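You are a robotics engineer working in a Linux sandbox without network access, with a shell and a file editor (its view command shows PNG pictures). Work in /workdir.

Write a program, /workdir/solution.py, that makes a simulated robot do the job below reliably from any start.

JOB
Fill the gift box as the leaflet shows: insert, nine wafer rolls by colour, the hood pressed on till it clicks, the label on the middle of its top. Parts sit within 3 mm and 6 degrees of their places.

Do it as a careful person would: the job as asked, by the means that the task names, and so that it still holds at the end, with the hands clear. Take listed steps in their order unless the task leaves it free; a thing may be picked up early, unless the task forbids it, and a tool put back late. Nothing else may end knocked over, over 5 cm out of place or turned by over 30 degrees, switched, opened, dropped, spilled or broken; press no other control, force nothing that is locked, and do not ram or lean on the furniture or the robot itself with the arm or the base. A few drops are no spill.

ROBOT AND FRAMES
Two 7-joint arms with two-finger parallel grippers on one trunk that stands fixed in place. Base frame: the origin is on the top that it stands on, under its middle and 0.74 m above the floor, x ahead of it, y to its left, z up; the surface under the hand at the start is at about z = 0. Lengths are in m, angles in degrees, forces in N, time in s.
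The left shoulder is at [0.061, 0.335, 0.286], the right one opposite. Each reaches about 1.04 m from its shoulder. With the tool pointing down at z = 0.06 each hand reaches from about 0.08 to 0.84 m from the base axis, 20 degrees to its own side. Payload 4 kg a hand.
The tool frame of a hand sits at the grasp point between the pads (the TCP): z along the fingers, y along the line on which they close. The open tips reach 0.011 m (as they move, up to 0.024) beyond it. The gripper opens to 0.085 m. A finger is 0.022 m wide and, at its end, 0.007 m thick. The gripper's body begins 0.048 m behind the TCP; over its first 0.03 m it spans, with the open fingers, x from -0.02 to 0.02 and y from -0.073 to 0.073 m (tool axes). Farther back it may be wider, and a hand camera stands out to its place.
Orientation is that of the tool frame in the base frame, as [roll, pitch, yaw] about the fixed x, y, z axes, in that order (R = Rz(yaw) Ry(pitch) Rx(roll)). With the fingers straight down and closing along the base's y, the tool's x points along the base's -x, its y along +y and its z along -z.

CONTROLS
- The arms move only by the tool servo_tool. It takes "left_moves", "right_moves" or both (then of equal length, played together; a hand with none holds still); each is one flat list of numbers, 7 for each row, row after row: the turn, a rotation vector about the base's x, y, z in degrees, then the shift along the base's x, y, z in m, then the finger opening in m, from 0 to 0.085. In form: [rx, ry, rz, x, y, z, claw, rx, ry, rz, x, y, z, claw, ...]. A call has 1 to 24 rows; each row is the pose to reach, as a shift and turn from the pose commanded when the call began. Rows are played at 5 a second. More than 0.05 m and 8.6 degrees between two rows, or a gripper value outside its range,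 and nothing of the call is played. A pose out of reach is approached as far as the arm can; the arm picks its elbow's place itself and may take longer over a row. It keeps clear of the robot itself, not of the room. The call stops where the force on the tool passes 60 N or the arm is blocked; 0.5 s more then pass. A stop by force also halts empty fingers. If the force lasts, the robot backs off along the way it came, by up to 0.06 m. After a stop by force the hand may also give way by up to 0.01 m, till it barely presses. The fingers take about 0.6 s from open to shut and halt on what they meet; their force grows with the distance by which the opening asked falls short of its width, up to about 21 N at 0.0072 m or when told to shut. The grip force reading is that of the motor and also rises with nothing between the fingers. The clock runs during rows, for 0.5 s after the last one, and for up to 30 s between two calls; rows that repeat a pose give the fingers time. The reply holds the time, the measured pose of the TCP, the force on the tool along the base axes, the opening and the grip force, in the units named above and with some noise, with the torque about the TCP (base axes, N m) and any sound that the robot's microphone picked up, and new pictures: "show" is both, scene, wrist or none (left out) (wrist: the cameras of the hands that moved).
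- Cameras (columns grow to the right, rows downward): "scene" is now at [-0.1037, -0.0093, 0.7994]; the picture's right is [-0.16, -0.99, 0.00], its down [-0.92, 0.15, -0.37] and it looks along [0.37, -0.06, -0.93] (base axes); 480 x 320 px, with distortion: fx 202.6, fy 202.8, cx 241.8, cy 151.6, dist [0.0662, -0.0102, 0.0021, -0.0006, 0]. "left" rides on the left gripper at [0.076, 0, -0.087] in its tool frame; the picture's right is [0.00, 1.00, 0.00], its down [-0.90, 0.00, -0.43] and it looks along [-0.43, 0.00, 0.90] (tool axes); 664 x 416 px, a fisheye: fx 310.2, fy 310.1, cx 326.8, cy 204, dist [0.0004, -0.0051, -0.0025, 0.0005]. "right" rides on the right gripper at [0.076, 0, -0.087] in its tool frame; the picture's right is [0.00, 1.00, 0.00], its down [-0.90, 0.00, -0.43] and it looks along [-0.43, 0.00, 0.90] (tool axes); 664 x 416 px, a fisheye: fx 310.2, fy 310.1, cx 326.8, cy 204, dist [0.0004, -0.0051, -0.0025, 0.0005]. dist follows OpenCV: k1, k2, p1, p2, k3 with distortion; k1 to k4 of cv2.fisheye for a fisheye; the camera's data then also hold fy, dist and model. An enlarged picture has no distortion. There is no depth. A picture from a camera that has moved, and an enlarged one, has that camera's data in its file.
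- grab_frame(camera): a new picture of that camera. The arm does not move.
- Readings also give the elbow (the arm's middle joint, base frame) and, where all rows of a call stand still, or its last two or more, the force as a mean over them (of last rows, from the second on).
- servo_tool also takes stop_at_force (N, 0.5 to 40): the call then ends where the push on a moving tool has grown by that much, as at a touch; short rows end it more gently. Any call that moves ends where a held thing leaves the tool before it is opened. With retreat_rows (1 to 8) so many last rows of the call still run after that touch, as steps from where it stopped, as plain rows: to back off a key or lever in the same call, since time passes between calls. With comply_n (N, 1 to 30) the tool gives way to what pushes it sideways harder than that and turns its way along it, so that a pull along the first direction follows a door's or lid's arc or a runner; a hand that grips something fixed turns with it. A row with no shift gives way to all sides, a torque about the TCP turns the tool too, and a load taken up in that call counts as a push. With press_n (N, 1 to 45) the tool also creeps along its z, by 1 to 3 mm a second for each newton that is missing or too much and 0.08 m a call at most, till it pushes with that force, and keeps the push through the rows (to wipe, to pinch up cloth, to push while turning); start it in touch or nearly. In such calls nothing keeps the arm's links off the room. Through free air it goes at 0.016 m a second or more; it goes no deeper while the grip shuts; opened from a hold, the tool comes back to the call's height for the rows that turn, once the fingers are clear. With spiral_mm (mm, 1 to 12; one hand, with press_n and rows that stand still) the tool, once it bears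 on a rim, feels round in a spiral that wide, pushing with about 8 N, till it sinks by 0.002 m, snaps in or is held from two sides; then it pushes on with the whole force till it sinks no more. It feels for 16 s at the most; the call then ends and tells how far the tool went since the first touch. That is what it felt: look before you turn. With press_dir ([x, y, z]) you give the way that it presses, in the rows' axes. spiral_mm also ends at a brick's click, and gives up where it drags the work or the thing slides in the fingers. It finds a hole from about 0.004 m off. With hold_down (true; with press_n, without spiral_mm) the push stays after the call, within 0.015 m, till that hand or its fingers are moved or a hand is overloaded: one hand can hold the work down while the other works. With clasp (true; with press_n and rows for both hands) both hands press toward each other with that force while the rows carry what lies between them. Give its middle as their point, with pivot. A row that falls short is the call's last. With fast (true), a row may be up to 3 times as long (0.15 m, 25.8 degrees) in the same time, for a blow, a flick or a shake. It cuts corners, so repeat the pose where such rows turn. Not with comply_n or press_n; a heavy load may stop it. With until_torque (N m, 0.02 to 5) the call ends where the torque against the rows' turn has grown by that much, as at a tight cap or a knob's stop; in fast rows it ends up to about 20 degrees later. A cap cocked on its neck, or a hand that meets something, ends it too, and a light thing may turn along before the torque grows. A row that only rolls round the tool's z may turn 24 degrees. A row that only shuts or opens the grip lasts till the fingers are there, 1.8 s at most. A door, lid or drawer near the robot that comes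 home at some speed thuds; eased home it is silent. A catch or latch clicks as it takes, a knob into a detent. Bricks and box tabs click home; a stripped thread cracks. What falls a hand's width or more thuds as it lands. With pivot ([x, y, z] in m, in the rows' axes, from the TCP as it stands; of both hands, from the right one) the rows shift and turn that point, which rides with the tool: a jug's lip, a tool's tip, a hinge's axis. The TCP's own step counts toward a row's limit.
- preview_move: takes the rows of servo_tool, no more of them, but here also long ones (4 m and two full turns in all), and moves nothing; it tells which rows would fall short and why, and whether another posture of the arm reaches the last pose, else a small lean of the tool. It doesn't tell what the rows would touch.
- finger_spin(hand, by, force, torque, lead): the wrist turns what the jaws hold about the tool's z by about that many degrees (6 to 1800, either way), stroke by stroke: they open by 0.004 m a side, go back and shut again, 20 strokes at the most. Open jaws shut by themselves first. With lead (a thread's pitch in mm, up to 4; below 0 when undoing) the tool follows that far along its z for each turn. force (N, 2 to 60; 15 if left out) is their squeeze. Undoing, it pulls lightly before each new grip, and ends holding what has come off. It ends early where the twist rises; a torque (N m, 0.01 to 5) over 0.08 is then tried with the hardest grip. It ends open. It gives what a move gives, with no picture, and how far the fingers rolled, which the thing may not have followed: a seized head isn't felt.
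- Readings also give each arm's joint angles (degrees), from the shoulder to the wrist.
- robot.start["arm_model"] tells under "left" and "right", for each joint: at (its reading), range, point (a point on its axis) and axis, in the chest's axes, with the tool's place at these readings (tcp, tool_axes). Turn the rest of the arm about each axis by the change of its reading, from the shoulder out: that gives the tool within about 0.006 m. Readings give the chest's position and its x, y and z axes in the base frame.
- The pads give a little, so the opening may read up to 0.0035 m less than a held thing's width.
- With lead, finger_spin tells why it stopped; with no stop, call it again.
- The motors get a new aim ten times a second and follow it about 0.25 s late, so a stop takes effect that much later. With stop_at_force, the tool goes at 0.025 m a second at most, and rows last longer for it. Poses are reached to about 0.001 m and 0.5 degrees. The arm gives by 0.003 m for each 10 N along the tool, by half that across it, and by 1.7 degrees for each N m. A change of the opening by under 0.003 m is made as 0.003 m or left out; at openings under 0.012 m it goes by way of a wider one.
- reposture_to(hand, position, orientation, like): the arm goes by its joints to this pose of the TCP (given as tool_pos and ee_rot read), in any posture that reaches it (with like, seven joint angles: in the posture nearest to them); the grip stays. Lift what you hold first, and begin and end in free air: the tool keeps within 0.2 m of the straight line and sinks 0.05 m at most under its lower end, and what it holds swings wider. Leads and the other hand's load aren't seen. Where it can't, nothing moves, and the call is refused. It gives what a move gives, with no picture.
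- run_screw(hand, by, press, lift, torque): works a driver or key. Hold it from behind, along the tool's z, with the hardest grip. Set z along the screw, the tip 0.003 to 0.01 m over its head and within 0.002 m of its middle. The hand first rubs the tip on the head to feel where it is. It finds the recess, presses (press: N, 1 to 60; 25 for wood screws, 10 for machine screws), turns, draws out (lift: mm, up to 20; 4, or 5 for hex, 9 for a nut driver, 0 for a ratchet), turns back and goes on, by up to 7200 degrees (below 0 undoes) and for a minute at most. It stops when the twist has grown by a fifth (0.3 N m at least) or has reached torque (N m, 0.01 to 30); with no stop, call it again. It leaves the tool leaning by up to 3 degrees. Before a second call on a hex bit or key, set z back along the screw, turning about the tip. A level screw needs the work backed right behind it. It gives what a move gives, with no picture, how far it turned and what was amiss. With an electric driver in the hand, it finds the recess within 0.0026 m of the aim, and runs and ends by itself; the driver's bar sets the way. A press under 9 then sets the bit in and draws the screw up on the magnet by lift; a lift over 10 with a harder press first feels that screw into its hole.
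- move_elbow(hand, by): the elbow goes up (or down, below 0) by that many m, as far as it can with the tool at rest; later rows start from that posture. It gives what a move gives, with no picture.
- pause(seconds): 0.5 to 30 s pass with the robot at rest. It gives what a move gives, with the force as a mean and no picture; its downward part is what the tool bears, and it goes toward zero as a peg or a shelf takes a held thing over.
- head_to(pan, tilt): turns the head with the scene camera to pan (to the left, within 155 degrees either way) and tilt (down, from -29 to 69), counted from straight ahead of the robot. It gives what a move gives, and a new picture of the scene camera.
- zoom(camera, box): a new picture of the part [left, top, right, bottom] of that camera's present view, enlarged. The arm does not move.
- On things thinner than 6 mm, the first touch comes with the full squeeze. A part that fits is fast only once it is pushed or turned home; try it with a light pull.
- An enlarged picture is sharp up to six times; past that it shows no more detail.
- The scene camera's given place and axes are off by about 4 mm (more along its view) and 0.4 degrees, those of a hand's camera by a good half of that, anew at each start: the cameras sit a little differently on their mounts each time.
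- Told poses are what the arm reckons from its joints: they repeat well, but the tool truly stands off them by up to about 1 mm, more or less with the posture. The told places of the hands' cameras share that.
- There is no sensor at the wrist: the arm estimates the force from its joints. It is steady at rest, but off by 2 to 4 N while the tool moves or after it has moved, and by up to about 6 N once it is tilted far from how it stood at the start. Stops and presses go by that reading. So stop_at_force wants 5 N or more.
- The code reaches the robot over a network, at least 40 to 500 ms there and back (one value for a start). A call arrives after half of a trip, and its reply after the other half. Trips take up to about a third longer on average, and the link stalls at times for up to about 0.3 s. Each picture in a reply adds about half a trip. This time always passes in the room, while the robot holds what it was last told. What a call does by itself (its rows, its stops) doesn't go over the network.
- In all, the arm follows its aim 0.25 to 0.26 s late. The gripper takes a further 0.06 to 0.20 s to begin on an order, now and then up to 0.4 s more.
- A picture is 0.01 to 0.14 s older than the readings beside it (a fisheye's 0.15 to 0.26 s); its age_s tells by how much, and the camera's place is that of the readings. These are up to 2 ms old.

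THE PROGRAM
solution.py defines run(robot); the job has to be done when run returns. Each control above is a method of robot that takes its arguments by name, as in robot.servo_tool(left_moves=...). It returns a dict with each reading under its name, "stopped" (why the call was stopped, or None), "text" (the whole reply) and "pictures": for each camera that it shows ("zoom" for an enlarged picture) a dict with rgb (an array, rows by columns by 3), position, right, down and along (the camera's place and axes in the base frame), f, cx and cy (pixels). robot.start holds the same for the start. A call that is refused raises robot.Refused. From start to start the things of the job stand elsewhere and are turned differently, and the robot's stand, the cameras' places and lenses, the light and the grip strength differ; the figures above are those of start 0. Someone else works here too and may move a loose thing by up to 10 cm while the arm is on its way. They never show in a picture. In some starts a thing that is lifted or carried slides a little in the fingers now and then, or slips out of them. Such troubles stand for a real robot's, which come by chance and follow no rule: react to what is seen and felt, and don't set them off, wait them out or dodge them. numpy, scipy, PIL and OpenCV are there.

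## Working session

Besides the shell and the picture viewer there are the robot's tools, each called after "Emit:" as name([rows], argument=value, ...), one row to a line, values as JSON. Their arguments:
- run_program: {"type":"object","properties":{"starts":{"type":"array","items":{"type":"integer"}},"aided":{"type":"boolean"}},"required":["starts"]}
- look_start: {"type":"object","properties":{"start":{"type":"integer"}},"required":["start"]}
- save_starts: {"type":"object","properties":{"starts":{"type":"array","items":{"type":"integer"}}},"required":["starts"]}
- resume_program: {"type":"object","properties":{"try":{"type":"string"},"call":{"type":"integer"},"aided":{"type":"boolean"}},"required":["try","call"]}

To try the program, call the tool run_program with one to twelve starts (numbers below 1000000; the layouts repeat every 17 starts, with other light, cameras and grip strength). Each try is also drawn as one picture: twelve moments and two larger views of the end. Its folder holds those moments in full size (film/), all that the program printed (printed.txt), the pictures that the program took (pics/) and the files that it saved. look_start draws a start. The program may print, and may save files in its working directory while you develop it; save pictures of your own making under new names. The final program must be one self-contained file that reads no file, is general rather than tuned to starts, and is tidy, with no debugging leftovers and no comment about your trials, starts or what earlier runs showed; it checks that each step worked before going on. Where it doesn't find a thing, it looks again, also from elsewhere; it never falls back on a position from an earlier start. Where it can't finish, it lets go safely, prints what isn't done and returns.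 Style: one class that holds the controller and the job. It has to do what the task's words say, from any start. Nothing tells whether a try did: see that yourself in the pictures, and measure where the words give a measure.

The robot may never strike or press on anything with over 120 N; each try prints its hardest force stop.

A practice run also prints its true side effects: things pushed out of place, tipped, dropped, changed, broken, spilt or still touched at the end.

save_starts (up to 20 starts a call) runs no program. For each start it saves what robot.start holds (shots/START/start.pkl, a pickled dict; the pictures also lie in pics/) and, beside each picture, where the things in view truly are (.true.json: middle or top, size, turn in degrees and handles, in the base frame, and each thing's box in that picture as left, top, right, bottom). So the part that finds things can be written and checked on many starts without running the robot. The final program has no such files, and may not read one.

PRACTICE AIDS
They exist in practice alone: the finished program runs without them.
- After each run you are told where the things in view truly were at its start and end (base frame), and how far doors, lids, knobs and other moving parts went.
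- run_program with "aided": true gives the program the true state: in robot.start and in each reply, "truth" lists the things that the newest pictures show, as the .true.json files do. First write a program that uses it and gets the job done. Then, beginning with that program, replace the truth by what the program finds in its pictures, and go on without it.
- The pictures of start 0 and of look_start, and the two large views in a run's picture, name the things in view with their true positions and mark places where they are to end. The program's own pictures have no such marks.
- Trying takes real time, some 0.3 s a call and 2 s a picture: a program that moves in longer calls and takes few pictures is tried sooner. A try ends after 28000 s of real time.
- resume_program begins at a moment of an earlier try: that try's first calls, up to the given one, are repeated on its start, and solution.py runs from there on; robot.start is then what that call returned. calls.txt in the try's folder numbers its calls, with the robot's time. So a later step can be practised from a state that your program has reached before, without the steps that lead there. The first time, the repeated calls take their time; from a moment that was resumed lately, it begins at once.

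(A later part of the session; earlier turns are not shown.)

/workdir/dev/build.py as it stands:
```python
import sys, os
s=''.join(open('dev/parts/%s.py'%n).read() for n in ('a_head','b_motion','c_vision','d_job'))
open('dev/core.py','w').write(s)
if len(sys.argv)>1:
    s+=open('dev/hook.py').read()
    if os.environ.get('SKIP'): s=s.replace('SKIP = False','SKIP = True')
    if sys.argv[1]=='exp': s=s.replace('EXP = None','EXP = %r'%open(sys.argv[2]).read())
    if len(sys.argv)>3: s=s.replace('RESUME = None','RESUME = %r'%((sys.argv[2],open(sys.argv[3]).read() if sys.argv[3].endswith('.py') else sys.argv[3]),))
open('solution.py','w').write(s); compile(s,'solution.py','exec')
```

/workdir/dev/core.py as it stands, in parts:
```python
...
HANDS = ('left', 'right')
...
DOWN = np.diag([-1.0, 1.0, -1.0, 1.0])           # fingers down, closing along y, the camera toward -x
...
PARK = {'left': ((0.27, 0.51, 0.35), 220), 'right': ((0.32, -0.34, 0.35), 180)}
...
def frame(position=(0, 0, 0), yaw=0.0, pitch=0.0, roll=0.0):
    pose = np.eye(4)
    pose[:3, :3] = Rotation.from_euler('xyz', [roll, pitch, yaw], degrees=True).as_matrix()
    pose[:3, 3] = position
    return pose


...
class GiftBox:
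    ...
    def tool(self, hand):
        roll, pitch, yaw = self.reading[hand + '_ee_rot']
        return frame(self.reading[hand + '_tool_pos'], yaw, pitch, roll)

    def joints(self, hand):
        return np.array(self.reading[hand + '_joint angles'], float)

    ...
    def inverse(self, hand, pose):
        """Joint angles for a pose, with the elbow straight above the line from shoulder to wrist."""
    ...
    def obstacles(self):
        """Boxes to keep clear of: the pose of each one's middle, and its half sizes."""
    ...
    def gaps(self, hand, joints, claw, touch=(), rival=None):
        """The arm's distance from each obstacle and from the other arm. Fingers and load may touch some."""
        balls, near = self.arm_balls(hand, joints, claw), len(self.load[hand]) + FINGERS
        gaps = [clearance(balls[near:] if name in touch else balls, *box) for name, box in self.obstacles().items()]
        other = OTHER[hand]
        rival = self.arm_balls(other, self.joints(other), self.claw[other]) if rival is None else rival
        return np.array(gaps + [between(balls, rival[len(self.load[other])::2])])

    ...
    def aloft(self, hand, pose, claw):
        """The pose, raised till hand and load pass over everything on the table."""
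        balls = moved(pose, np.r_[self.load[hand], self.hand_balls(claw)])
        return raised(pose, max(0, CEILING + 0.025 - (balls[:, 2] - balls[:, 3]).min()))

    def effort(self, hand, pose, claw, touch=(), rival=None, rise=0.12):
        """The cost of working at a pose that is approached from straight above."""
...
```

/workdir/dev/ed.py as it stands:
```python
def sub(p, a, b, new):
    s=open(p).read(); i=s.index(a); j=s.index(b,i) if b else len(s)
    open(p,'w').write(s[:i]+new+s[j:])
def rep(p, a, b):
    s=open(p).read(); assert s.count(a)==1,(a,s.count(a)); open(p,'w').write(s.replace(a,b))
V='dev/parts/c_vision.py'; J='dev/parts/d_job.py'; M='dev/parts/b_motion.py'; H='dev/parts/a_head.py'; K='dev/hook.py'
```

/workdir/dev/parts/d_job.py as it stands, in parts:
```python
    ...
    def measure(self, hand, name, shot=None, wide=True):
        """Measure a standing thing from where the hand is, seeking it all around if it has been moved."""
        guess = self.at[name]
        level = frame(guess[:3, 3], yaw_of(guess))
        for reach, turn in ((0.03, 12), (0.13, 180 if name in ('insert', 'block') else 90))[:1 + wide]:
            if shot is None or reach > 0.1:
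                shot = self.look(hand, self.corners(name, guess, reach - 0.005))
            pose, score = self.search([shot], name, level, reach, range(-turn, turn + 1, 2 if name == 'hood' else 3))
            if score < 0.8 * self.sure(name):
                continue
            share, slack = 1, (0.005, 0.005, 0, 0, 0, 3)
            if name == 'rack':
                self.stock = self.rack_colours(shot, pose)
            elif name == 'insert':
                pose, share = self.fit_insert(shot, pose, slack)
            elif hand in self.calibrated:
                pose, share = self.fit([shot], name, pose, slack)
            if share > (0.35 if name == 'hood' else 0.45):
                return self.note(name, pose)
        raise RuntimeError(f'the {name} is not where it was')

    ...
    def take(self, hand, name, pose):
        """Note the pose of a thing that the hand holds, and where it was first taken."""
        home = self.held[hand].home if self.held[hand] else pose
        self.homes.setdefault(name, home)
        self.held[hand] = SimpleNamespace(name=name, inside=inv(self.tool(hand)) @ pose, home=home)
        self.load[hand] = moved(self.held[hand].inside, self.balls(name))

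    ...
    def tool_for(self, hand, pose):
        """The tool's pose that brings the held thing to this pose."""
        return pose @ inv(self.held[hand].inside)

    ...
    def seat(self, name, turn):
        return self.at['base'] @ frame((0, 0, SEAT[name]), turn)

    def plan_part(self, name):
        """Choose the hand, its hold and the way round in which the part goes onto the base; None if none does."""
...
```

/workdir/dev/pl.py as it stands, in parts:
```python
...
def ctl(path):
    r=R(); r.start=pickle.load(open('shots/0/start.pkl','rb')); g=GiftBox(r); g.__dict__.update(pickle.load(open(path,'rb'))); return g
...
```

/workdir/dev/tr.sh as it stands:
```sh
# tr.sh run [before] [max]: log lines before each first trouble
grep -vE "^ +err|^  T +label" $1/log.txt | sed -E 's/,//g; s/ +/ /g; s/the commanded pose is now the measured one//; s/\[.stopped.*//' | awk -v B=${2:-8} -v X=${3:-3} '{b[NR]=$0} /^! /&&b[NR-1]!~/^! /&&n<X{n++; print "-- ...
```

```bash
cd /workdir && cat > /tmp/e1.py <<'EOF'
exec(open('dev/ed.py').read())
rep(J, "if share > (0.35 if name == 'hood' else 0.45):", "if share > 0.42:")
EOF
python /tmp/e1.py && cat dev/hook.py | head -150; bash dev/tr.sh runs/050_start47 14 1 200
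```

```text
# ================================================================== DEV HOOKS
import pickle, traceback, os
np.set_printoptions(precision=4, suppress=True, linewidth=200)
def log(*a):
    with open('log.txt', 'a') as f: print(*a, file=f)
def P(p):
    if p is None: return 'None'
    r = Rotation.from_matrix(p[:3, :3]).as_euler('xyz', degrees=True)
    return '[%.1f %.1f %.1f|%.1f %.1f %.1f]' % (*(p[:3, 3]*1000), *r)
class Spy:
    def __init__(s, r, n=0): s.__dict__.update(r=r, n=n, pic=0, truth=None)
    def __getattr__(s, k):
        a = getattr(s.r, k)
        if k in ('start', 'Refused'): return a
        def f(**kw):
            s.n += 1
            try: rep = a(**kw)
            except s.r.Refused as e:
                log('  #%d REFUSED' % s.n, k, str(e)[:200]); raise
            if rep.get('truth'): s.truth = rep['truth']
            if 'heard' in rep['text']: log('  HEARD', k, [x for x in rep if 'hear' in x], [l for l in rep['text'].splitlines() if 'heard' in l][:2])
            if k == 'zoom': s.pic = s.n; s.last_pic = rep['pictures']['zoom']
            elif k in ('servo_tool', 'reposture_to', 'pause', 'move_elbow'):
                h = kw.get('hand') or ('left' if 'left_moves' in kw else 'right')
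                extra = [l[:230] for l in rep['text'].split('\n') if l.strip() and not any(w in l for w in ('time:', '_tool_pos', '_ee_rot', '_force:', '_torque', '_gap', 'angles', '_elbow', 'chest', 'head pan', 'allow a turn', '_mean', 'truth'))]
                log('  #%d %.0fs %s %s' % (s.n, rep['time'], k[:3], h[0]), [round(v*1000, 1) for v in rep[h+'_tool_pos']], rep[h+'_ee_rot'], 'F', rep[h+'_contact_force'], 'g %.1f %.1f' % (rep[h+'_finger_gap']*1000, rep[h+'_finger_force']),
                    [int(v) for v in rep[h+'_joint angles']] if k[0] in 'rm' else {a: b for a, b in kw.items() if 'moves' not in a} or '', ('STOP '+str(rep['stopped'])) if rep['stopped'] else '', extra or '')
            return rep
        return f
def overlay(g, shot, name, pose, path):
    sc = 1.5; im = cv2.resize(shot.rgb[..., ::-1], None, fx=sc, fy=sc, interpolation=cv2.INTER_CUBIC); eye = g.eye(shot)
    cs, _ = cv2.findContours(cv2.resize(shot.hidden, None, fx=sc, fy=sc).astype(np.uint8), cv2.RETR_LIST, cv2.CHAIN_APPROX_NONE); cv2.drawContours(im, cs, -1, (255, 128, 0), 1)
    for pts, tan, look in g.outline(name, carry(np.linalg.inv(pose), eye[:3, 3])):
        f, n, s, seen, clear = g.edge_points(shot, eye, carry(pose, pts), tan@pose[:3, :3].T, look, .0007)
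        for uv, col in ((g.project(shot, carry(pose, pts)), (255, 0, 255)), (f[clear], (255, 255, 0))):
            for u, v in uv:
                if abs(u)+abs(v) < 5000: cv2.circle(im, (int((u+.5)*sc*16-8), int((v+.5)*sc*16-8)), 20, col, -1, cv2.LINE_AA, 4)
    cv2.imwrite(path, im, [cv2.IMWRITE_JPEG_QUALITY, 88])
def state(g): return {k: v for k, v in g.__dict__.items() if k not in ('robot', 'reading')}
class Dev(GiftBox):
    def develop(s, camera, picture, points):
        shot = super().develop(camera, picture, points); shot.rgb = picture['rgb']; shot.n = s.robot.pic
        cv2.imwrite('z%03d.png' % shot.n, picture['rgb'][..., ::-1])
        pickle.dump(dict(camera=camera, pic={k: v for k, v in picture.items() if k != 'rgb'}, trim=s.trim, tone=s.table_tone, at=s.at, filled=s.filled, mount=s.mount, done=s.done, stock=s.stock, claw=s.claw, load=s.load, held=s.held,
                         reading={k: v for k, v in s.reading.items() if k not in ('pictures', 'text', 'truth', 'arm_model')}, truth=s.robot.truth), open('z%03d.pkl' % shot.n, 'wb'))
        return shot
    def search(s, shots, name, *a, **k):
        p, sc = super().search(shots, name, *a, **k); log('  z%d search %s %.2f' % (shots[0].n, name, sc), P(p)); return p, sc
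    def fit(s, shots, name, pose, *a, **k):
        p, sh = super().fit(shots, name, pose, *a, **k); d = np.linalg.inv(pose)@p
        log('  z%d fit %s %.2f' % (shots[0].n, name, sh), P(p), 'd', P(d), ('trim '+P(s.trim[shots[0].camera])) if len(shots) > 1 else '')
        overlay(s, shots[0], name, p, 'f%03d_%s.jpg' % (shots[0].n, name.replace(' ', ''))); return p, sh
    def move(s, hand, *poses, **k):
        r = super().move(hand, *poses, **k)
        if poses: log('       err', P(np.linalg.inv(frame(poses[-1][:3, 3]))@s.tool(hand)@np.linalg.inv(poses[-1])@frame(poses[-1][:3, 3])))
        return r
def _stays(s, hand):
    r = GiftBox.roll_slide(s, hand); log('  z%d stays %.1f' % (s.robot.pic, r*1000)); return r
Dev.roll_slide = _stays
def traced(name):
    def f(s, *a, **k):
        log('> %s #%d' % (name, s.robot.n), [x for x in a if isinstance(x, (str, int, float))])
        if name.startswith(('place_', 'press_')) or name in ('survey',): pickle.dump(state(s), open('s%03d_%s.pkl' % (s.robot.n, name), 'wb'))
        try: r = getattr(GiftBox, name)(s, *a, **k)
        except RuntimeError as e:
            log('! %s: %s' % (name, str(e)[:200]))
            if name.startswith(('place_', 'press_')) and name != 'place_rolls' and 'truth' in s.robot.start: truth(s, 'trouble', 'box', 'insert', 'hood', 'label', 'rack', 'wafer')
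            raise
        if name.startswith('plan_'): log('<', name, [P(x) if getattr(x, 'shape', 0) == (4, 4) else x for x in r or ()])
        return r
    return f
for _n in dir(GiftBox):
    if _n.startswith(('place_', 'plan_', 'fetch_', 'aim_', 'press_', 'sink_', 'recover', 'put_')) and _n != 'plan_laying' or _n in ('survey', 'calibrate', 'let_go'): setattr(Dev, _n, traced(_n))
SKIP = False
def _rolls(s, colour, f=Dev.place_rolls):
    if not SKIP: f(s, colour)
Dev.place_rolls = _rolls
def _mv(g, hand, *a, _m=Dev.move, **k):
    r = _m(g, hand, *a, **k)
    if 'truth' in g.robot.start and 'pressing the hood' in g.done and 'label' not in g.done and g.peeled and (g.claw[hand] < .008) and k.get('step', 1) < .011: truth(g, '', 'gift label', 'hood')
    return r
Dev.move = _mv
RESUME = None
EXP = None
NAMES={'gift box base':'base','holed insert':'insert','clear hood':'hood','roll rack':'rack','label block':'block','leaflet':'leaflet'}
def from_truth(g, T):
    for t in T:
        if t['name'] in NAMES: g.at[NAMES[t['name']]] = frame([*t['centre'][:2], 0], t['yaw'])
def truth(g, tag, *names, cam='scene'):
    T = g.robot.grab_frame(camera=cam)['truth']
    log('  T', tag, ' | '.join('%s %s yaw %s tilt %s z %s' % (t['name'][-5:], [round(v*1000) for v in t['centre']], t['yaw'], t['tilt'], [round(v*1000) for v in t['foot_top_z']]) for t in T if any(n in t['name'] for n in names)))
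    return T
def verdict(g):
    T = g.robot.grab_frame(camera='scene')['truth']; pickle.dump(T, open('end.pkl', 'wb')); d = {t['name']: t for t in T}
    if 'gift box base' not in d: return log('V no base')
    b = d['gift box base']; B = frame([*b['centre'][:2], 0], b['yaw']); out = []
    for n in ('holed insert', 'clear hood', 'gift label'):
        if n in d: out.append('%s %s y%d t%d' % (n[-5:], np.round(carry(inv(B), d[n]['centre'])*1000, 1), (d[n]['yaw']-b['yaw']+90) % 180-90, d[n]['tilt']))
    out.append('rolls ' + ' '.join('%s%d/%d/%d/t%d' % (t['name'][0], *np.round(carry(inv(B), t['centre'])*1000), t['tilt']) for t in sorted(T, key=lambda t: carry(inv(B), t['centre'])[0]) if 'wafer' in t['name']))
    log('V', ' | '.join(out), 'time', g.reading['time'])
def run(robot):
    try:
        if RESUME:
            g = Dev.__new__(Dev); g.__dict__.update(pickle.load(open(RESUME[0], 'rb'))); g.robot = Spy(robot, int(os.path.basename(RESUME[0])[1:4])); g.reading = dict(robot.start)
            g.__dict__.setdefault("shunned", [])
            exec(RESUME[1], globals(), {'g': g})
        elif EXP:
            g = Dev(Spy(robot)); globals().update(g=g, K=int(os.getcwd().split('start')[-1].split('_')[0].split('/')[0]) if 'start' in os.getcwd() else os.getcwd()); exec(EXP, globals())
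        else:
            g = Dev(Spy(robot)); g.run()
            if 'truth' in robot.start: verdict(g)
    except Exception:
        log(traceback.format_exc()); print(traceback.format_exc()[-400:])
-----
 #292 522s ser r [320.3 -339.9 349.7] [180.0 0.4 0.1] F [0.3 0.9 1.6] g 20.7 0.0 
 #293 527s rep l [301.1 339.9 137.1] [-179.9 -0.1 101.8] F [-0.5 -0.2 0.8] g 85.2 0.1 [-5 8 -2 136 0 35 -100] 
 #294 529s ser l [301.3 340.1 137.2] [-180.0 0.0 101.9] F [-0.5 -0.2 0.6] g 85.2 0.0 
 z295 search hood 0.73 [300.8 340.5 0.0|0.0 0.0 102.0]
 z295 fit hood 0.69 [300.5 341.0 0.0|0.0 0.0 102.2] d [0.5 0.2 0.0|0.0 0.0 0.2] 
 #296 530s ser l [300.0 340.8 122.0] [-179.9 -0.1 102.4] F [0.1 0.0 1.2] g 82.5 0.0 
 z297 search hood 0.79 [300.5 341.0 0.0|0.0 0.0 102.2]
 z297 fit hood 0.76 [300.3 341.2 0.0|0.0 0.0 102.1] d [0.2 0.1 0.0|0.0 0.0 -0.0] 
 #298 531s ser l [300.5 340.8 117.0] [-180.0 0.0 102.4] F [0.0 -0.3 1.7] g 74.5 0.1 
 #299 534s ser l [300.7 341.1 76.7] [179.8 0.0 102.1] F [-0.7 0.1 1.8] g 74.5 0.0 {'stop_at_force': 10} 
 #300 536s ser l [300.9 341.1 76.8] [179.8 0.1 102.1] F [-1.1 0.3 1.4] g 60.0 17.2 
 #301 537s ser l [301.0 340.9 96.5] [179.8 0.1 102.1] F [-1.9 0.0 -1.5] g 60.0 17.5 
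> aim_part #301 ['left' 0]
 #302 539s ser l [300.8 340.7 202.0] [179.8 0.1 102.1] F [0.3 -0.6 -0.7] g 60.0 18.1 
! aim_part: the left arm has no free way
```

```bash
cd /workdir && ls runs/050_start47/*.pkl | grep -v '/z' ; sed -n '/#302 /,/#345 /p' runs/050_start47/log.txt | cut -c1-170 | grep -v "err \|search\|fit " | head -60; cat dev/pl.py
```

```text
runs/050_start47/end.pkl
runs/050_start47/s004_survey.pkl
runs/050_start47/s038_place_insert.pkl
runs/050_start47/s078_place_rolls.pkl
runs/050_start47/s084_place_roll.pkl
runs/050_start47/s106_place_roll.pkl
runs/050_start47/s128_place_roll.pkl
runs/050_start47/s150_place_roll.pkl
runs/050_start47/s172_place_rolls.pkl
runs/050_start47/s176_place_roll.pkl
runs/050_start47/s198_place_roll.pkl
runs/050_start47/s220_place_rolls.pkl
runs/050_start47/s224_place_roll.pkl
runs/050_start47/s246_place_roll.pkl
runs/050_start47/s268_place_roll.pkl
runs/050_start47/s290_place_hood.pkl
runs/050_start47/s309_survey.pkl
runs/050_start47/s319_place_hood.pkl
runs/050_start47/s340_press_hood.pkl
runs/050_start47/s349_place_label.pkl
runs/050_start47/s411_press_label.pkl
  #302 539s ser l [300.8, 340.7, 202.0] [179.8, 0.1, 102.1] F [0.3, -0.6, -0.7] g 60.0 18.1   
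! aim_part: the left arm has no free way
! place_hood: the left arm has no free way
  T trouble  base [200, 11, 10] yaw 137.0 tilt 0 z [0, 20] | nsert [200, 11, 19] yaw -43.0 tilt 0 z [4, 34] |  roll [220, 9, 47] yaw -87.0 tilt 0 z [4, 89] |  roll [239, 
> let_go #303 []
> put_down #303 ['left']
  #304 546s rep l [301.1, 340.7, 201.7] [179.8, 0.0, 102.1] F [0.1, -0.9, -0.5] g 60.0 18.3 [-1, 0, 1, 129, 0, 51, -99]  
  #305 547s ser l [301.1, 340.7, 201.7] [179.8, 0.0, 102.1] F [0.0, -0.9, -0.5] g 60.0 18.3   
  #306 552s ser l [300.0, 341.1, 82.9] [179.8, 0.1, 102.1] F [0.1, -0.2, 1.6] g 60.0 18.4 {'stop_at_force': 7}  
  #307 553s ser l [300.2, 341.3, 78.5] [179.8, 0.1, 102.1] F [-0.6, -0.1, 0.9] g 60.0 17.7 {'stop_at_force': 7}  
  #308 555s ser l [300.2, 341.3, 78.5] [179.8, 0.1, 102.1] F [-0.7, 0.1, 1.1] g 72.1 0.2   
  #309 556s ser l [299.8, 341.4, 142.2] [179.7, 0.0, 102.1] F [-0.7, -0.5, -1.4] g 72.1 0.1   
> survey #309 []
  #310 562s rep l [269.8, 510.4, 350.1] [179.8, -0.2, 40.0] F [0.9, -1.2, -0.7] g 72.1 0.1 [-34, -5, 6, 103, 0, 81, 0]  
  #311 563s ser l [270.1, 510.1, 349.8] [-179.9, 0.2, 40.0] F [1.0, -1.0, -0.6] g 72.1 0.1   
> place_hood #319 []
> fetch_part #319 ['hood']
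> plan_part #319 ['hood']
< plan_part ['right', '[-2.6 0.0 78.3|180.0 -8.0 -0.0]', 180]
  #320 569s ser r [320.3, -339.9, 349.6] [180.0, 0.4, 0.1] F [0.2, 1.1, 1.6] g 85.2 0.1   
  #321 572s rep r [256.3, -52.5, 425.3] [177.5, -4.2, 83.6] F [0.2, -0.2, 0.9] g 85.2 0.1 [36, 0, -18, 84, 0, 90, 28]  
  #322 576s rep r [298.9, 339.4, 138.1] [-179.8, -8.2, 102.7] F [-0.4, 0.3, -0.2] g 85.2 0.1 [67, 60, 0, 39, -4, 74, 35]  
  #323 577s ser r [298.5, 338.7, 138.2] [179.8, -7.7, 103.3] F [-0.7, -0.4, 0.2] g 85.2 0.0   
  #325 578s ser r [300.8, 338.5, 123.4] [179.7, -8.2, 102.8] F [-0.8, -0.2, 0.6] g 82.5 0.0   
  #327 580s ser r [300.3, 338.7, 118.0] [-179.8, -7.9, 102.3] F [1.0, 0.3, 0.7] g 74.5 0.1   
  #328 583s ser r [300.1, 338.5, 78.2] [-179.8, -7.9, 102.3] F [-0.3, 0.7, 1.0] g 74.5 0.0 {'stop_at_force': 10}  
  #329 585s ser r [300.4, 338.3, 78.7] [-179.7, -7.8, 102.8] F [-0.5, 0.2, 1.0] g 60.0 18.0   
  #330 586s ser r [300.3, 337.8, 99.3] [-179.8, -7.9, 102.8] F [0.2, 0.2, 0.7] g 60.0 18.5   
> aim_part #330 ['right', 180]
  #331 588s ser r [299.9, 337.7, 203.8] [-179.7, -7.8, 102.9] F [0.1, 1.7, -0.2] g 60.0 17.4   
  #332 596s rep r [285.1, 105.7, 203.3] [-179.8, -8.2, -44.5] F [-0.5, 0.4, 0.2] g 60.0 18.1 [68, 31, 1, 83, 7, 67, -114]  
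  #333 597s ser r [285.4, 105.6, 203.6] [-179.8, -7.4, -45.1] F [-0.1, 0.6, 1.3] g 60.0 18.3   
  #335 600s ser r [196.0, 12.5, 205.2] [-179.6, -8.4, -42.5] F [-0.3, 0.3, 1.6] g 60.0 18.3   
  #336 604s ser r [196.1, 12.5, 122.4] [-179.5, -8.4, -42.5] F [0.1, 0.7, 1.9] g 60.0 17.8 {'stop_at_force': 7}  
  #338 606s ser r [202.5, 6.4, 110.7] [-179.2, -4.7, -42.5] F [-0.6, 0.2, 0.5] g 60.0 17.3   
  #339 611s ser r [195.0, 13.5, 91.3] [-179.6, -7.6, -42.5] F [0.8, 0.0, 0.6] g 60.0 18.2 {'stop_at_force': 7}  
  #340 613s ser r [195.2, 13.9, 91.6] [-179.7, -7.8, -42.5] F [-0.1, 0.2, 1.1] g 74.5 0.1   
> press_hood #340 []
  #341 614s ser r [194.9, 13.8, 142.2] [-179.6, -7.7, -42.5] F [1.1, 0.0, 0.4] g 74.5 0.2   
  #342 615s ser r [195.3, 13.9, 141.8] [-179.7, -7.8, -42.5] F [0.8, 0.2, 0.0] g 0.0 23.0   
  #343 617s rep r [196.6, 12.5, 190.3] [179.9, 0.0, -42.7] F [-0.5, 1.0, 0.2] g 0.0 23.4 [66, 16, -1, 110, 0, 52, -111]  
  #344 618s ser r [196.3, 12.2, 190.4] [-180.0, 0.0, -42.7] F [0.1, 1.0, -0.1] g 0.0 22.8   
  #346 620s ser r [195.8, 12.9, 138.2] [-180.0, -0.1, -42.7] F [-0.3, 0.6, 0.6] g 0.0 23.0   
  #347 623s ser r [195.9, 12.9, 120.3] [179.9, -0.1, -43.2] F [-1.0, 0.3, 3.0] g 0.0 22.2 {'stop_at_force': 5}  
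  HEARD servo_tool ['heard'] ['heard: snap']
  #348 626s ser r [195.9, 13.7, 119.5] [-179.6, 0.1, -43.0] F [-1.0, 1.0, 2.5] g 0.0 22.1 {'stop_at_force': 18} STOP stopped in row 8 (right hand): the force on the tool 
  #349 627s ser r [195.8, 12.3, 123.4] [179.7, 0.1, -43.0] F [-0.4, -0.2, 0.8] g 0.0 23.0   
> place_label #349 []
> fetch_label #349 []
  #350 628s ser r [195.7, 11.0, 150.3] [179.7, 0.1, -43.0] F [0.8, 0.3, -0.6] g 0.0 23.3   
  #351 629s ser r [195.8, 11.2, 150.2] [179.7, 0.1, -43.0] F [0.8, 0.3, -0.6] g 85.2 0.0   
  #352 636s rep r [362.6, 106.8, 149.5] [-180.0, 0.3, 55.1] F [-0.6, 0.9, 0.3] g 85.2 0.1 [54, 38, -1, 81, 0, 60, 0]  
  #353 637s ser r [362.3, 106.5, 150.3] [179.9, -0.4, 55.6] F [-1.2, 1.2, 0.0] g 85.2 0.0   
> plan_peeling #354 []
< plan_peeling ['right', '[0.0 -4.0 35.8|180.0 0.0 -90.0]', '[365.7 106.7 0.0|0.0 0.0 179.8]', 90, 0.12]
  #355 657s rep r [361.9, 106.1, 137.1] [179.8, -0.1, -170.2] F [-0.2, -0.2, 1.2] g 85.2 0.1 [54, 38, 0, 83, 0, 57, 134]  
  #356 658s ser r [361.8, 106.1, 136.9] [-179.6, 0.3, -170.2] F [-0.1, 1.4, 0.4] g 85.2 0.0   
  #358 660s ser r [361.7, 105.7, 81.0] [179.7, -0.1, -170.3] F [-0.9, 0.5, -0.2] g 85.2 0.1   
  #360 661s ser r [362.0, 106.0, 75.8] [-179.8, -0.1, -169.3] F [0.3, -0.1, 1.1] g 85.2 0.0   
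  #361 664s ser r [361.7, 106.1, 35.2] [179.9, -0.1, -169.6] F [-1.4, 0.7, 0.7] g 85.2 0.0 {'stop_at_force': 10}  
exec(open('dev/rp.py').read())
def ctl(path):
    r=R(); r.start=pickle.load(open('shots/0/start.pkl','rb')); g=GiftBox(r); g.__dict__.update(pickle.load(open(path,'rb'))); return g
if len(sys.argv)>1:
  for run in sys.argv[1:]:
    f=sorted(glob.glob(run+'/s*_place_label.pkl'))
    if not f: continue
    g=ctl(f[0]); out=[]
    for hand in HANDS:
        for flip in (90,-90):
            c,p=g.plan_laying(hand,inv(g.label_hold(flip)))
            out.append('%s%+d: %.0f %s'%(hand[0],flip,c,p and 'h%d t%d pin%d'%(p[0],p[1],(yaw_of(p[2]@DOWN))%360-180)))
    print(run[5:],' | '.join(out))
```

```bash
cd /workdir && python dev/build.py && cat > /tmp/t1.py <<'EOF'
import sys; sys.argv=sys.argv[:1]
exec(open('dev/pl.py').read())
g=ctl('runs/050_start47/s290_place_hood.pkl')
def setpose(hand,pose,q=None):
    g.reading[hand+'_tool_pos']=list(pose[:3,3]); g.reading[hand+'_ee_rot']=list(Rotation.from_matrix(pose[:3,:3]).as_euler('xyz',degrees=True))
    g.reading[hand+'_joint angles']=list(g.inverse(hand,pose)[0] if q is None else q)
for h in HANDS: setpose(h,frame(*PARK[h])@DOWN)
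plan=g.plan_part('hood'); print(plan[0],plan[2],plan[1].round(3))
hand,hold,turn=plan
g.at['hood']=frame((.3003,.3412,0),102.1)
setpose(hand,g.at['hood']@hold); g.claw[hand]=.057; g.take(hand,'hood',g.at['hood']); del g.at['hood']
setpose(hand,g.aloft(hand,g.tool(hand),.057)); print(g.joints(hand))
names=list(g.obstacles())+['rival']
for side in (.13,-.13):
    v=g.aloft(hand,g.tool_for(hand,g.seat('hood',turn)@frame((0,side,0))),.057)
    print(side,v[:3,3],g.effort(hand,v,.057,rise=0),g.inverse(hand,v))
    for q in g.inverse(hand,v):
        gp=g.gaps(hand,q,.057); print([(names[i],round(gp[i],3)) for i in np.argsort(gp)[:3]])
v=g.aloft(hand,g.tool_for(hand,g.seat('hood',turn)),.057); print(v[:3,3],g.effort(hand,v,.057,rise=0),g.inverse(hand,v))
EOF
python /tmp/t1.py
```

```text
left 0 [[ 1.    -0.     0.     0.   ]
 [-0.    -1.     0.     0.   ]
 [ 0.     0.    -1.     0.077]
 [ 0.     0.     0.     1.   ]]
[ -2.976  -0.864   0.    129.167   0.018  51.701 -99.138]
0.13 [ 0.11  -0.085  0.202] 1040.0004920307724 [array([ 82.978,  21.081,   0.   , 100.951,  -0.012,  57.979, 139.686])]
[('mast', np.float64(-0.013)), (('left', 90), np.float64(0.058)), (('left', 135), np.float64(0.058))]
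-0.13 [0.286 0.106 0.202] inf []
[0.198 0.011 0.202] 0.7469522831109475 [array([ 66.43 ,  12.802,   0.   , 113.121,  -0.009,  54.09 , 156.233])]
```

```bash
cd /workdir && bash dev/tr.sh runs/050_start45 34 1 170 | grep -v "err \|search\|fit "; bash dev/tr.sh runs/050_start1094 70 1 150 | grep -v "err \|search\|fit " | tail -42
```

```text
-----
> place_rolls #199 ['green']
 #200 385s ser r [301.6 -13.3 149.6] [179.6 7.6 32.7] F [0.7 -1.4 -1.4] g 84.8 0.1 
 #201 388s rep r [262.2 -222.7 189.8] [-179.8 0.0 28.2] F [0.7 0.2 -1.5] g 84.8 0.0 [32 -1 4 132 0 48 1] 
 #202 389s ser r [262.3 -222.2 189.8] [-179.8 0.1 28.3] F [0.7 0.2 -1.6] g 84.8 0.1 
> place_roll #203 ['green']
> plan_roll #203 ['green']
< plan_roll ['right' 2 0 '[0.0 0.0 10.0|180.0 0.0 180.0]' 7 -90]
> fetch_roll #203 ['right' 'green' 2 0]
 #204 391s ser r [262.0 -222.1 190.3] [179.7 0.0 27.9] F [1.6 0.9 -2.4] g 30.4 0.0 
 #205 400s rep r [312.1 -170.6 149.1] [-179.8 0.1 179.9] F [-0.4 -0.6 -0.9] g 30.4 0.1 [30 12 -1 126 0 40 146] 
 #206 401s ser r [312.0 -170.4 140.3] [179.7 0.0 179.9] F [1.3 -1.1 -0.6] g 30.4 0.0 
 #208 404s ser r [314.3 -167.9 100.3] [-179.9 0.0 -179.7] F [0.3 1.3 -0.3] g 30.4 0.2 
 #209 405s ser r [314.2 -168.0 100.2] [-179.9 0.0 -179.7] F [0.3 1.5 -0.3] g 14.4 0.0 STOP stopped in row 5 (right hand): the held thing left the tool;  
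 #210 407s ser r [314.7 -168.6 116.4] [-179.9 0.0 -179.7] F [0.3 -1.0 -2.8] g 14.4 0.1 
 z211 stays -18.0
 #212 409s ser r [314.5 -168.7 116.2] [-179.9 -0.1 179.8] F [0.3 -1.2 -2.8] g 30.4 0.0 
 #213 411s ser r [314.0 -168.5 139.9] [180.0 0.0 -179.7] F [-0.6 -1.5 -4.1] g 30.4 0.0 
 #215 414s ser r [314.0 -167.3 99.6] [-179.9 0.0 179.8] F [-1.5 -0.6 -0.7] g 30.4 0.1 
 #216 416s ser r [314.0 -167.3 99.7] [-179.9 0.0 179.8] F [-1.6 -0.6 -0.7] g 14.4 0.1 
 #217 418s ser r [313.9 -167.9 115.7] [-179.9 0.0 179.8] F [-1.2 -1.9 -2.5] g 14.4 0.1 
 z218 stays -17.0
 #219 420s ser r [313.8 -168.2 116.2] [179.8 0.0 -179.9] F [-0.3 -1.8 -1.7] g 30.4 0.1 
 #220 422s ser r [313.7 -167.6 140.0] [179.8 0.0 -179.9] F [-0.6 0.3 -1.9] g 30.4 0.0 
! fetch_roll: the green roll does not come out of the rack
 #311 551s ser l [269.9 509.8 349.9] [-179.6 0.0 40.1] F [1.2 -2.7 -0.1] g 16.0 0.0 
 #312 556s rep l [349.2 233.0 162.6] [-109.9 -0.1 -178.0] F [0.6 0.0 1.5] g 16.0 0.0 [-33 45 1 127 -55 75 -95] 
 #313 558s ser l [349.3 233.1 162.7] [-109.9 0.0 -178.1] F [0.6 0.0 1.6] g 16.0 0.0 
 #315 562s ser l [352.6 146.5 55.6] [-110.2 0.0 -178.1] F [0.4 -0.1 1.7] g 16.0 0.1 
 #316 564s ser l [353.5 117.8 55.4] [-109.8 0.0 -177.6] F [2.4 3.3 -0.5] g 16.0 0.1 {'stop_at_force': 10} 
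 #317 566s ser l [353.2 116.8 56.3] [-109.7 0.1 -177.7] F [2.3 1.9 0.7] g 0.3 18.8 
 #318 567s ser l [353.9 116.8 57.6] [-110.0 5.1 -179.9] F [2.4 3.3 -1.2] g 1.5 19.8 
 #319 569s ser l [353.7 117.1 58.4] [-110.0 -4.2 -176.4] F [-0.5 1.0 -1.9] g 1.5 20.4 
 #320 571s ser l [353.6 117.1 58.3] [-110.3 4.0 -179.6] F [1.3 3.5 -3.5] g 1.2 20.1 
 #321 572s ser l [353.8 116.9 58.5] [-110.0 -3.9 -176.5] F [-1.2 1.3 -4.5] g 1.5 19.9 
 #322 574s ser l [353.7 117.0 58.5] [-110.3 5.7 179.7] F [-0.5 2.8 -2.4] g 2.0 20.4 
 #323 576s ser l [354.0 116.6 58.4] [-110.0 -5.9 -175.7] F [-1.4 1.4 -2.7] g 2.0 20.2 
 #324 578s ser l [353.6 116.9 58.5] [-110.3 5.6 179.8] F [0.3 3.0 -3.5] g 1.5 20.1 
 #325 580s ser l [353.9 116.9 58.8] [-110.1 -5.7 -175.5] F [-1.3 2.7 -4.2] g 2.0 20.6 
 #326 581s ser l [353.9 117.0 58.7] [-110.2 8.6 178.6] F [-1.4 2.9 -3.4] g 2.7 20.5 
 #327 583s ser l [354.3 116.7 59.0] [-110.0 -8.6 -174.7] F [-1.7 3.4 -4.9] g 2.7 21.5 
 #328 585s ser l [353.8 116.8 58.6] [-110.2 8.7 178.6] F [0.5 2.9 -2.3] g 2.7 20.9 
 #329 587s ser l [354.2 116.5 58.9] [-110.3 -8.5 -174.6] F [-2.5 1.5 -4.6] g 2.7 21.0 
 #330 589s ser l [353.3 117.2 58.9] [-110.4 11.2 177.5] F [-0.5 1.4 -4.8] g 3.2 21.7 
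 #331 591s ser l [354.0 116.9 59.6] [-110.6 -10.9 -173.6] F [-0.2 3.0 -5.7] g 3.6 21.9 
 #332 593s ser l [353.8 117.1 59.0] [-110.4 10.9 177.6] F [0.2 4.2 -4.1] g 3.2 21.8 
 #333 595s ser l [354.4 116.8 59.7] [-110.7 -11.1 -173.7] F [-1.8 2.8 -8.7] g 3.6 22.2 
 #334 597s ser l [353.5 117.1 59.1] [-110.7 14.1 176.5] F [0.5 3.6 -4.0] g 4.4 23.8 
 #335 599s ser l [354.5 116.8 59.4] [-110.7 -14.1 -172.4] F [-2.2 1.5 -7.0] g 4.4 23.5 
 #336 602s ser l [353.7 117.2 59.3] [-110.6 14.1 176.4] F [1.2 3.5 -3.6] g 4.4 23.3 
 #337 604s ser l [354.6 116.7 59.7] [-110.7 -14.0 -172.5] F [-0.6 2.7 -3.5] g 4.4 23.2 
 #338 606s ser l [353.4 117.4 59.5] [-111.1 16.7 175.4] F [0.8 5.2 -2.3] g 4.8 23.8 
 #339 609s ser l [354.3 117.1 59.4] [-110.9 -16.6 -171.5] F [-1.5 3.3 -3.7] g 5.3 24.4 
 #340 611s ser l [353.5 117.3 59.7] [-111.1 16.3 175.6] F [1.2 4.2 -4.6] g 4.8 22.9 
 #341 614s ser l [354.4 117.3 59.9] [-110.9 -16.6 -171.3] F [-1.7 2.5 -4.8] g 5.3 23.8 
 #342 616s ser l [353.5 117.4 60.2] [-111.7 20.5 173.6] F [1.1 4.7 -4.6] g 6.0 25.3 
 #343 619s ser l [354.0 117.2 60.5] [-111.8 -20.3 -169.7] F [-1.5 2.6 -3.8] g 6.5 25.3 
 #344 621s ser l [354.0 117.1 60.0] [-111.4 20.3 173.8] F [1.0 5.8 -3.3] g 6.0 24.8 
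 #345 624s ser l [353.9 117.3 60.2] [-111.5 -20.3 -169.8] F [0.0 3.0 -6.0] g 6.5 25.6 
 #346 627s ser l [354.1 117.6 60.8] [-112.8 26.1 171.2] F [-0.1 3.6 -4.4] g 7.7 26.1 
 #347 630s ser l [354.3 117.4 60.7] [-112.7 -26.1 -167.2] F [-1.5 3.0 -5.7] g 8.0 26.1 
 #348 633s ser l [354.0 117.6 60.9] [-112.5 26.1 171.2] F [1.1 3.6 -3.7] g 7.7 25.9 
 #349 636s ser l [354.1 117.8 60.6] [-112.7 -26.0 -167.1] F [0.5 2.6 -3.9] g 8.0 26.0 
 #350 638s ser l [354.4 117.2 60.3] [-113.0 -27.1 -167.0] F [1.5 -0.5 1.1] g 12.1 0.2 
 #351 643s ser l [349.8 236.5 55.8] [-109.8 -0.2 -178.0] F [0.9 -0.7 1.0] g 12.1 0.1 
 #352 644s ser l [349.8 236.2 55.9] [-109.8 -0.2 -178.1] F [0.9 -0.6 1.1] g 12.1 0.1 
! fetch_label: the label does not come off
```

```bash
cd /workdir && sed -n '/#296 /,/#317 /p' runs/050_start1094/log.txt | cut -c1-150 | tail -32; echo ....; sed -n '/#352 /,$p' runs/050_start1094/log.txt | cut -c1-150 | grep -v "err " | sed -n '14,75p'
```

```text
       err [0.1 0.0 -0.3|-0.0 0.0 -0.1]
  z301 search block 0.87 [355.8 55.1 0.0|0.0 0.0 -96.0]
  z301 fit block 0.78 [355.5 54.7 0.0|0.0 0.0 -98.0] d [0.4 -0.3 0.0|0.0 0.0 -2.0] 
> plan_peeling #301 []
< plan_peeling ['right', '[0.0 -4.0 35.8|180.0 0.0 -90.0]', '[355.5 54.7 0.0|0.0 0.0 -178.0]', 90, 0.12]
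  #302 536s rep r [351.4, 55.1, 137.2] [179.8, -0.1, 172.0] F [-0.6, -0.6, -0.8] g 85.2 0.0 [52, 33, -1, 93, 0, 52, 119]  
  #303 537s ser r [351.4, 55.2, 136.9] [-179.6, -0.1, 172.0] F [-0.1, -0.3, -0.5] g 85.2 0.0   
       err [-0.1 -0.1 -0.3|-0.4 0.2 0.0]
  z304 search block 0.83 [355.5 54.7 0.0|0.0 0.0 -95.0]
  z304 fit block 0.62 [355.1 54.7 0.0|0.0 0.0 -98.2] d [0.0 -0.4 0.0|0.0 0.0 -3.2] 
  #305 539s ser r [351.2, 55.6, 80.9] [179.9, 0.3, 172.0] F [0.1, -1.1, 0.8] g 85.2 0.0   
       err [0.1 0.3 0.1|0.1 -0.3 0.2]
  z306 search block 0.71 [356.5 54.5 0.0|0.0 0.0 -95.2]
  z306 fit block 0.72 [354.8 55.1 0.0|0.0 0.0 -98.1] d [-0.4 -1.8 0.0|0.0 0.0 -2.9] 
  #307 540s ser r [351.4, 55.3, 75.6] [179.9, -0.2, 172.0] F [0.6, 0.2, 0.0] g 85.2 0.1   
       err [0.5 -0.3 -0.2|0.1 0.2 0.1]
  #308 543s ser r [351.1, 55.3, 35.4] [179.9, 0.1, 171.6] F [-0.2, 0.1, 1.5] g 85.2 0.0 {'stop_at_force': 10}  
       err [0.2 -0.3 -0.4|0.1 -0.1 -0.3]
  #309 545s ser r [351.1, 55.2, 35.5] [179.9, 0.1, 171.6] F [0.0, 0.2, 1.8] g 70.0 26.2   
  #310 549s ser r [355.1, 58.7, 35.8] [179.9, 0.1, 91.9] F [-0.4, 0.1, 1.5] g 70.0 25.6   
       err [0.2 0.3 0.3|-0.0 0.0 0.2]
  #311 551s ser l [269.9, 509.8, 349.9] [-179.6, 0.0, 40.1] F [1.2, -2.7, -0.1] g 16.0 0.0   
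  #312 556s rep l [349.2, 233.0, 162.6] [-109.9, -0.1, -178.0] F [0.6, 0.0, 1.5] g 16.0 0.0 [-33, 45, 1, 127, -55, 75, -95]  
  #313 558s ser l [349.3, 233.1, 162.7] [-109.9, 0.0, -178.1] F [0.6, 0.0, 1.6] g 16.0 0.0   
       err [0.0 0.1 -0.5|-0.1 -0.0 -0.1]
  z314 search label 0.63 [353.5 82.2 46.3|0.0 0.0 -178.0]
  z314 fit label 0.98 [354.8 83.1 46.3|0.0 0.0 -178.0] d [-1.3 -0.9 0.0|0.0 0.0 -0.0] 
  #315 562s ser l [352.6, 146.5, 55.6] [-110.2, 0.0, -178.1] F [0.4, -0.1, 1.7] g 16.0 0.1   
       err [-0.0 0.0 -0.4|0.2 0.0 -0.1]
  #316 564s ser l [353.5, 117.8, 55.4] [-109.8, 0.0, -177.6] F [2.4, 3.3, -0.5] g 16.0 0.1 {'stop_at_force': 10}  
       err [-0.1 1.3 -0.6|-0.2 -0.0 0.4]
  #317 566s ser l [353.2, 116.8, 56.3] [-109.7, 0.1, -177.7] F [2.3, 1.9, 0.7] g 0.3 18.8   
....
  #361 669s rep r [320.2, -340.1, 350.3] [-179.8, 0.0, -0.1] F [0.0, 0.2, 0.2] g 85.2 0.0 [0, -7, 2, 105, 0, 82, 2]  
  #362 670s ser r [320.4, -339.9, 350.2] [179.6, 0.0, -0.1] F [-0.3, 0.9, -0.5] g 85.2 0.0   
  z364 search insert 0.89 [220.0 -42.0 4.0|0.0 0.0 105.0]
  z367 search insert 0.90 [220.0 -42.0 4.0|0.0 0.0 106.0]
  z364 search rack 0.96 [208.0 -261.0 0.0|0.0 0.0 -87.0]
  z368 search rack 0.98 [208.0 -261.0 0.0|0.0 0.0 -88.0]
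  z364 search block 0.81 [352.0 61.5 0.0|0.0 0.0 -96.0]
  z369 search block 0.82 [351.8 60.0 0.0|0.0 0.0 -99.0]
> place_label #369 []
> fetch_label #369 []
  #370 678s rep r [351.6, 60.0, 149.9] [179.9, 0.1, 53.2] F [-0.2, -1.0, 0.2] g 85.2 0.0 [52, 33, 0, 91, 0, 55, 0]  
  #371 679s ser r [351.8, 60.0, 150.4] [179.9, 0.1, 53.1] F [0.0, -1.0, 0.1] g 85.2 0.2   
  z372 search block 0.86 [355.3 53.4 0.0|0.0 0.0 -99.0]
  z372 fit block 0.75 [355.7 54.3 0.0|0.0 0.0 -98.2] d [-0.9 0.2 0.0|0.0 0.0 0.8] 
> plan_peeling #372 []
< plan_peeling ['right', '[0.0 -4.0 35.8|180.0 0.0 -90.0]', '[355.7 54.3 0.0|0.0 0.0 -178.2]', 90, 0.12]
  #373 697s rep r [351.6, 54.9, 137.9] [179.7, 0.1, 171.8] F [0.2, 0.3, -0.8] g 85.2 0.0 [51, 33, -1, 93, 0, 52, 118]  
  #374 698s ser r [351.6, 55.0, 137.7] [-179.7, 0.2, 171.8] F [0.4, -0.1, -0.2] g 85.2 0.1   
  z375 search block 0.83 [355.7 54.3 0.0|0.0 0.0 -95.2]
  z375 fit block 0.64 [355.2 54.4 0.0|0.0 0.0 -98.3] d [-0.1 -0.5 0.0|0.0 0.0 -3.1] 
  #376 700s ser r [351.2, 54.8, 80.6] [-179.8, -0.3, 171.8] F [-0.6, 0.8, 0.6] g 85.2 0.1   
  z377 search block 0.78 [355.2 54.4 0.0|0.0 0.0 -95.3]
  z377 fit block 0.73 [355.0 54.5 0.0|0.0 0.0 -98.2] d [-0.1 -0.2 0.0|0.0 0.0 -2.9] 
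  #378 702s ser r [350.5, 55.4, 75.9] [179.6, 0.1, 171.8] F [0.1, 0.5, 0.9] g 85.2 0.1   
  #379 704s ser r [351.0, 55.4, 35.9] [-179.8, 0.2, 171.8] F [-1.3, -0.3, 1.0] g 85.2 0.0 {'stop_at_force': 10}  
  #380 706s ser r [351.6, 55.6, 36.2] [-179.7, -0.3, 171.8] F [-0.8, -1.3, 2.8] g 70.0 25.6   
  #381 710s ser r [356.4, 58.1, 36.3] [-179.8, -0.2, 91.8] F [-0.1, 0.6, -0.2] g 70.0 25.9   
  #382 711s ser l [269.6, 510.4, 350.2] [179.7, -0.2, 39.9] F [-2.0, -1.0, -1.8] g 16.0 0.1   
  #383 717s rep l [350.0, 232.1, 163.2] [-110.1, 0.0, -178.2] F [-0.5, -1.6, 0.4] g 16.0 0.0 [-33, 45, 1, 127, -55, 74, -96]  
  #384 718s ser l [350.0, 232.2, 163.3] [-110.2, 0.1, -178.2] F [-0.5, -1.6, 0.4] g 16.0 0.1   
  z385 search label 0.64 [354.3 81.7 46.3|0.0 0.0 -178.2]
  z385 fit label 0.84 [355.9 82.6 46.3|0.0 0.0 -178.2] d [-1.5 -0.8 0.0|0.0 0.0 0.0] 
  #386 722s ser l [353.7, 146.1, 56.5] [-109.9, 0.0, -178.4] F [0.1, 0.3, 1.6] g 16.0 0.1   
  #387 725s ser l [355.2, 116.5, 55.8] [-109.6, 0.0, -178.4] F [0.4, 2.7, -0.6] g 16.0 0.0 {'stop_at_force': 10}  
  #388 726s ser l [354.7, 115.4, 55.9] [-109.7, 0.1, -178.1] F [-0.2, -1.9, 1.5] g 0.3 18.9   
  #389 728s ser l [354.9, 115.6, 58.1] [-110.1, 4.7, 179.9] F [0.6, -1.1, -3.8] g 1.5 20.0   
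  #390 730s ser l [354.0, 116.3, 59.2] [-109.9, -4.5, -176.3] F [-2.0, 2.0, -0.9] g 0.3 19.4   
  #391 732s ser l [355.8, 118.0, 69.7] [-109.7, -0.5, -178.0] F [0.7, 2.3, -6.8] g 0.3 18.9   
  #392 734s ser l [349.4, 234.6, 78.7] [-110.7, 0.2, -178.4] F [0.5, -2.0, 0.9] g 0.3 19.0   
  T  label [351, 199, 70] yaw -179.0 tilt 7 z [65, 75] |  hood [229, -48, 53] yaw -75.0 tilt 0 z [10, 96]
  #394 736s ser l [349.7, 233.7, 161.3] [-110.8, 0.2, -178.4] F [-0.4, -2.4, 0.4] g 0.3 19.0   
  #395 REFUSED reposture_to it found no way there; nothing moved
  #396 740s rep l [322.1, 355.3, 221.2] [-165.1, 38.0, 105.1] F [0.1, -0.3, -1.1] g 0.3 19.7 [-37, 20, 0, 115, -27, 77, -47]  
  #397 744s rep l [269.9, 509.6, 350.1] [-180.0, 0.2, 39.9] F [-0.1, -0.9, -2.1] g 0.3 18.7 [-38, -4, 2, 103, 0, 81, 0]  
  #398 745s ser l [269.9, 509.4, 349.8] [-179.9, -0.4, 39.9] F [0.2, -1.0, -1.1] g 0.3 18.6   
  #399 749s ser r [351.7, 56.1, 36.4] [-179.7, 0.0, 171.5] F [-0.2, 0.1, -0.9] g 70.0 25.2   
  #400 751s ser r [351.7, 56.1, 36.4] [-179.7, 0.0, 172.0] F [-1.1, -0.1, 0.6] g 85.2 0.0   
  #401 753s ser r [351.8, 56.3, 137.5] [-179.7, 0.0, 172.0] F [0.1, 0.8, -1.1] g 85.2 0.1   
> aim_label #401 ['left']
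  #402 759s rep r [319.5, -340.1, 350.2] [-180.0, 0.0, 0.1] F [0.3, 1.1, -0.9] g 85.2 0.0 [0, -7, 2, 105, 0, 82, 2]  
  #403 760s ser r [319.6, -340.0, 350.1] [-180.0, 0.0, 0.1] F [0.3, 1.1, -0.7] g 85.2 0.2   
  #404 769s rep l [240.1, -21.2, 162.8] [-110.1, 0.1, 135.6] F [3.3, 1.3, -0.6] g 0.3 19.3 [20, 47, 0, 114, -61, 77, -106]  
  #405 770s ser l [240.1, -21.3, 162.4] [-109.9, -0.1, 135.9] F [3.1, 0.9, -0.2] g 0.3 18.8   
  #406 772s ser r [319.6, -340.0, 350.0] [-180.0, 0.0, 0.1] F [0.3, 1.0, -0.8] g 0.0 19.7   
  #407 781s rep r [206.4, -56.7, 239.7] [-179.8, 0.0, -134.5] F [0.5, 0.3, 0.0] g 0.0 20.1 [59, 5, -2, 114, 0, 60, 163]  
  #408 782s ser r [206.5, -56.3, 239.9] [-179.8, 0.0, -134.0] F [-0.2, -0.7, -0.1] g 0.0 20.2   
  z409 search label 0.51 [215.4 -48.3 149.2|-0.1 19.9 -134.1]
  z409 fit label 0.73 [216.8 -47.1 149.9|-0.1 19.9 -134.1] d [-2.0 0.2 0.0|-0.0 0.0 0.0] 
  z409 fit label 0.35 [217.6 -44.9 150.7|-0.1 19.9 -134.1] d [-0.2 0.2 -0.0|-0.0 0.0 0.0] 
  z409 fit insert 0.23 [218.0 -44.4 4.0|0.0 0.0 105.3] d [-1.8 2.6 -0.0|0.0 0.0 -0.7] 
  z409 search insert 0.70 [225.8 -51.3 4.0|0.0 0.0 106.0]
  z409 fit insert 0.75 [227.5 -49.5 4.0|0.0 0.0 105.4] d [1.2 -2.2 0.0|0.0 0.0 -0.6] 
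```

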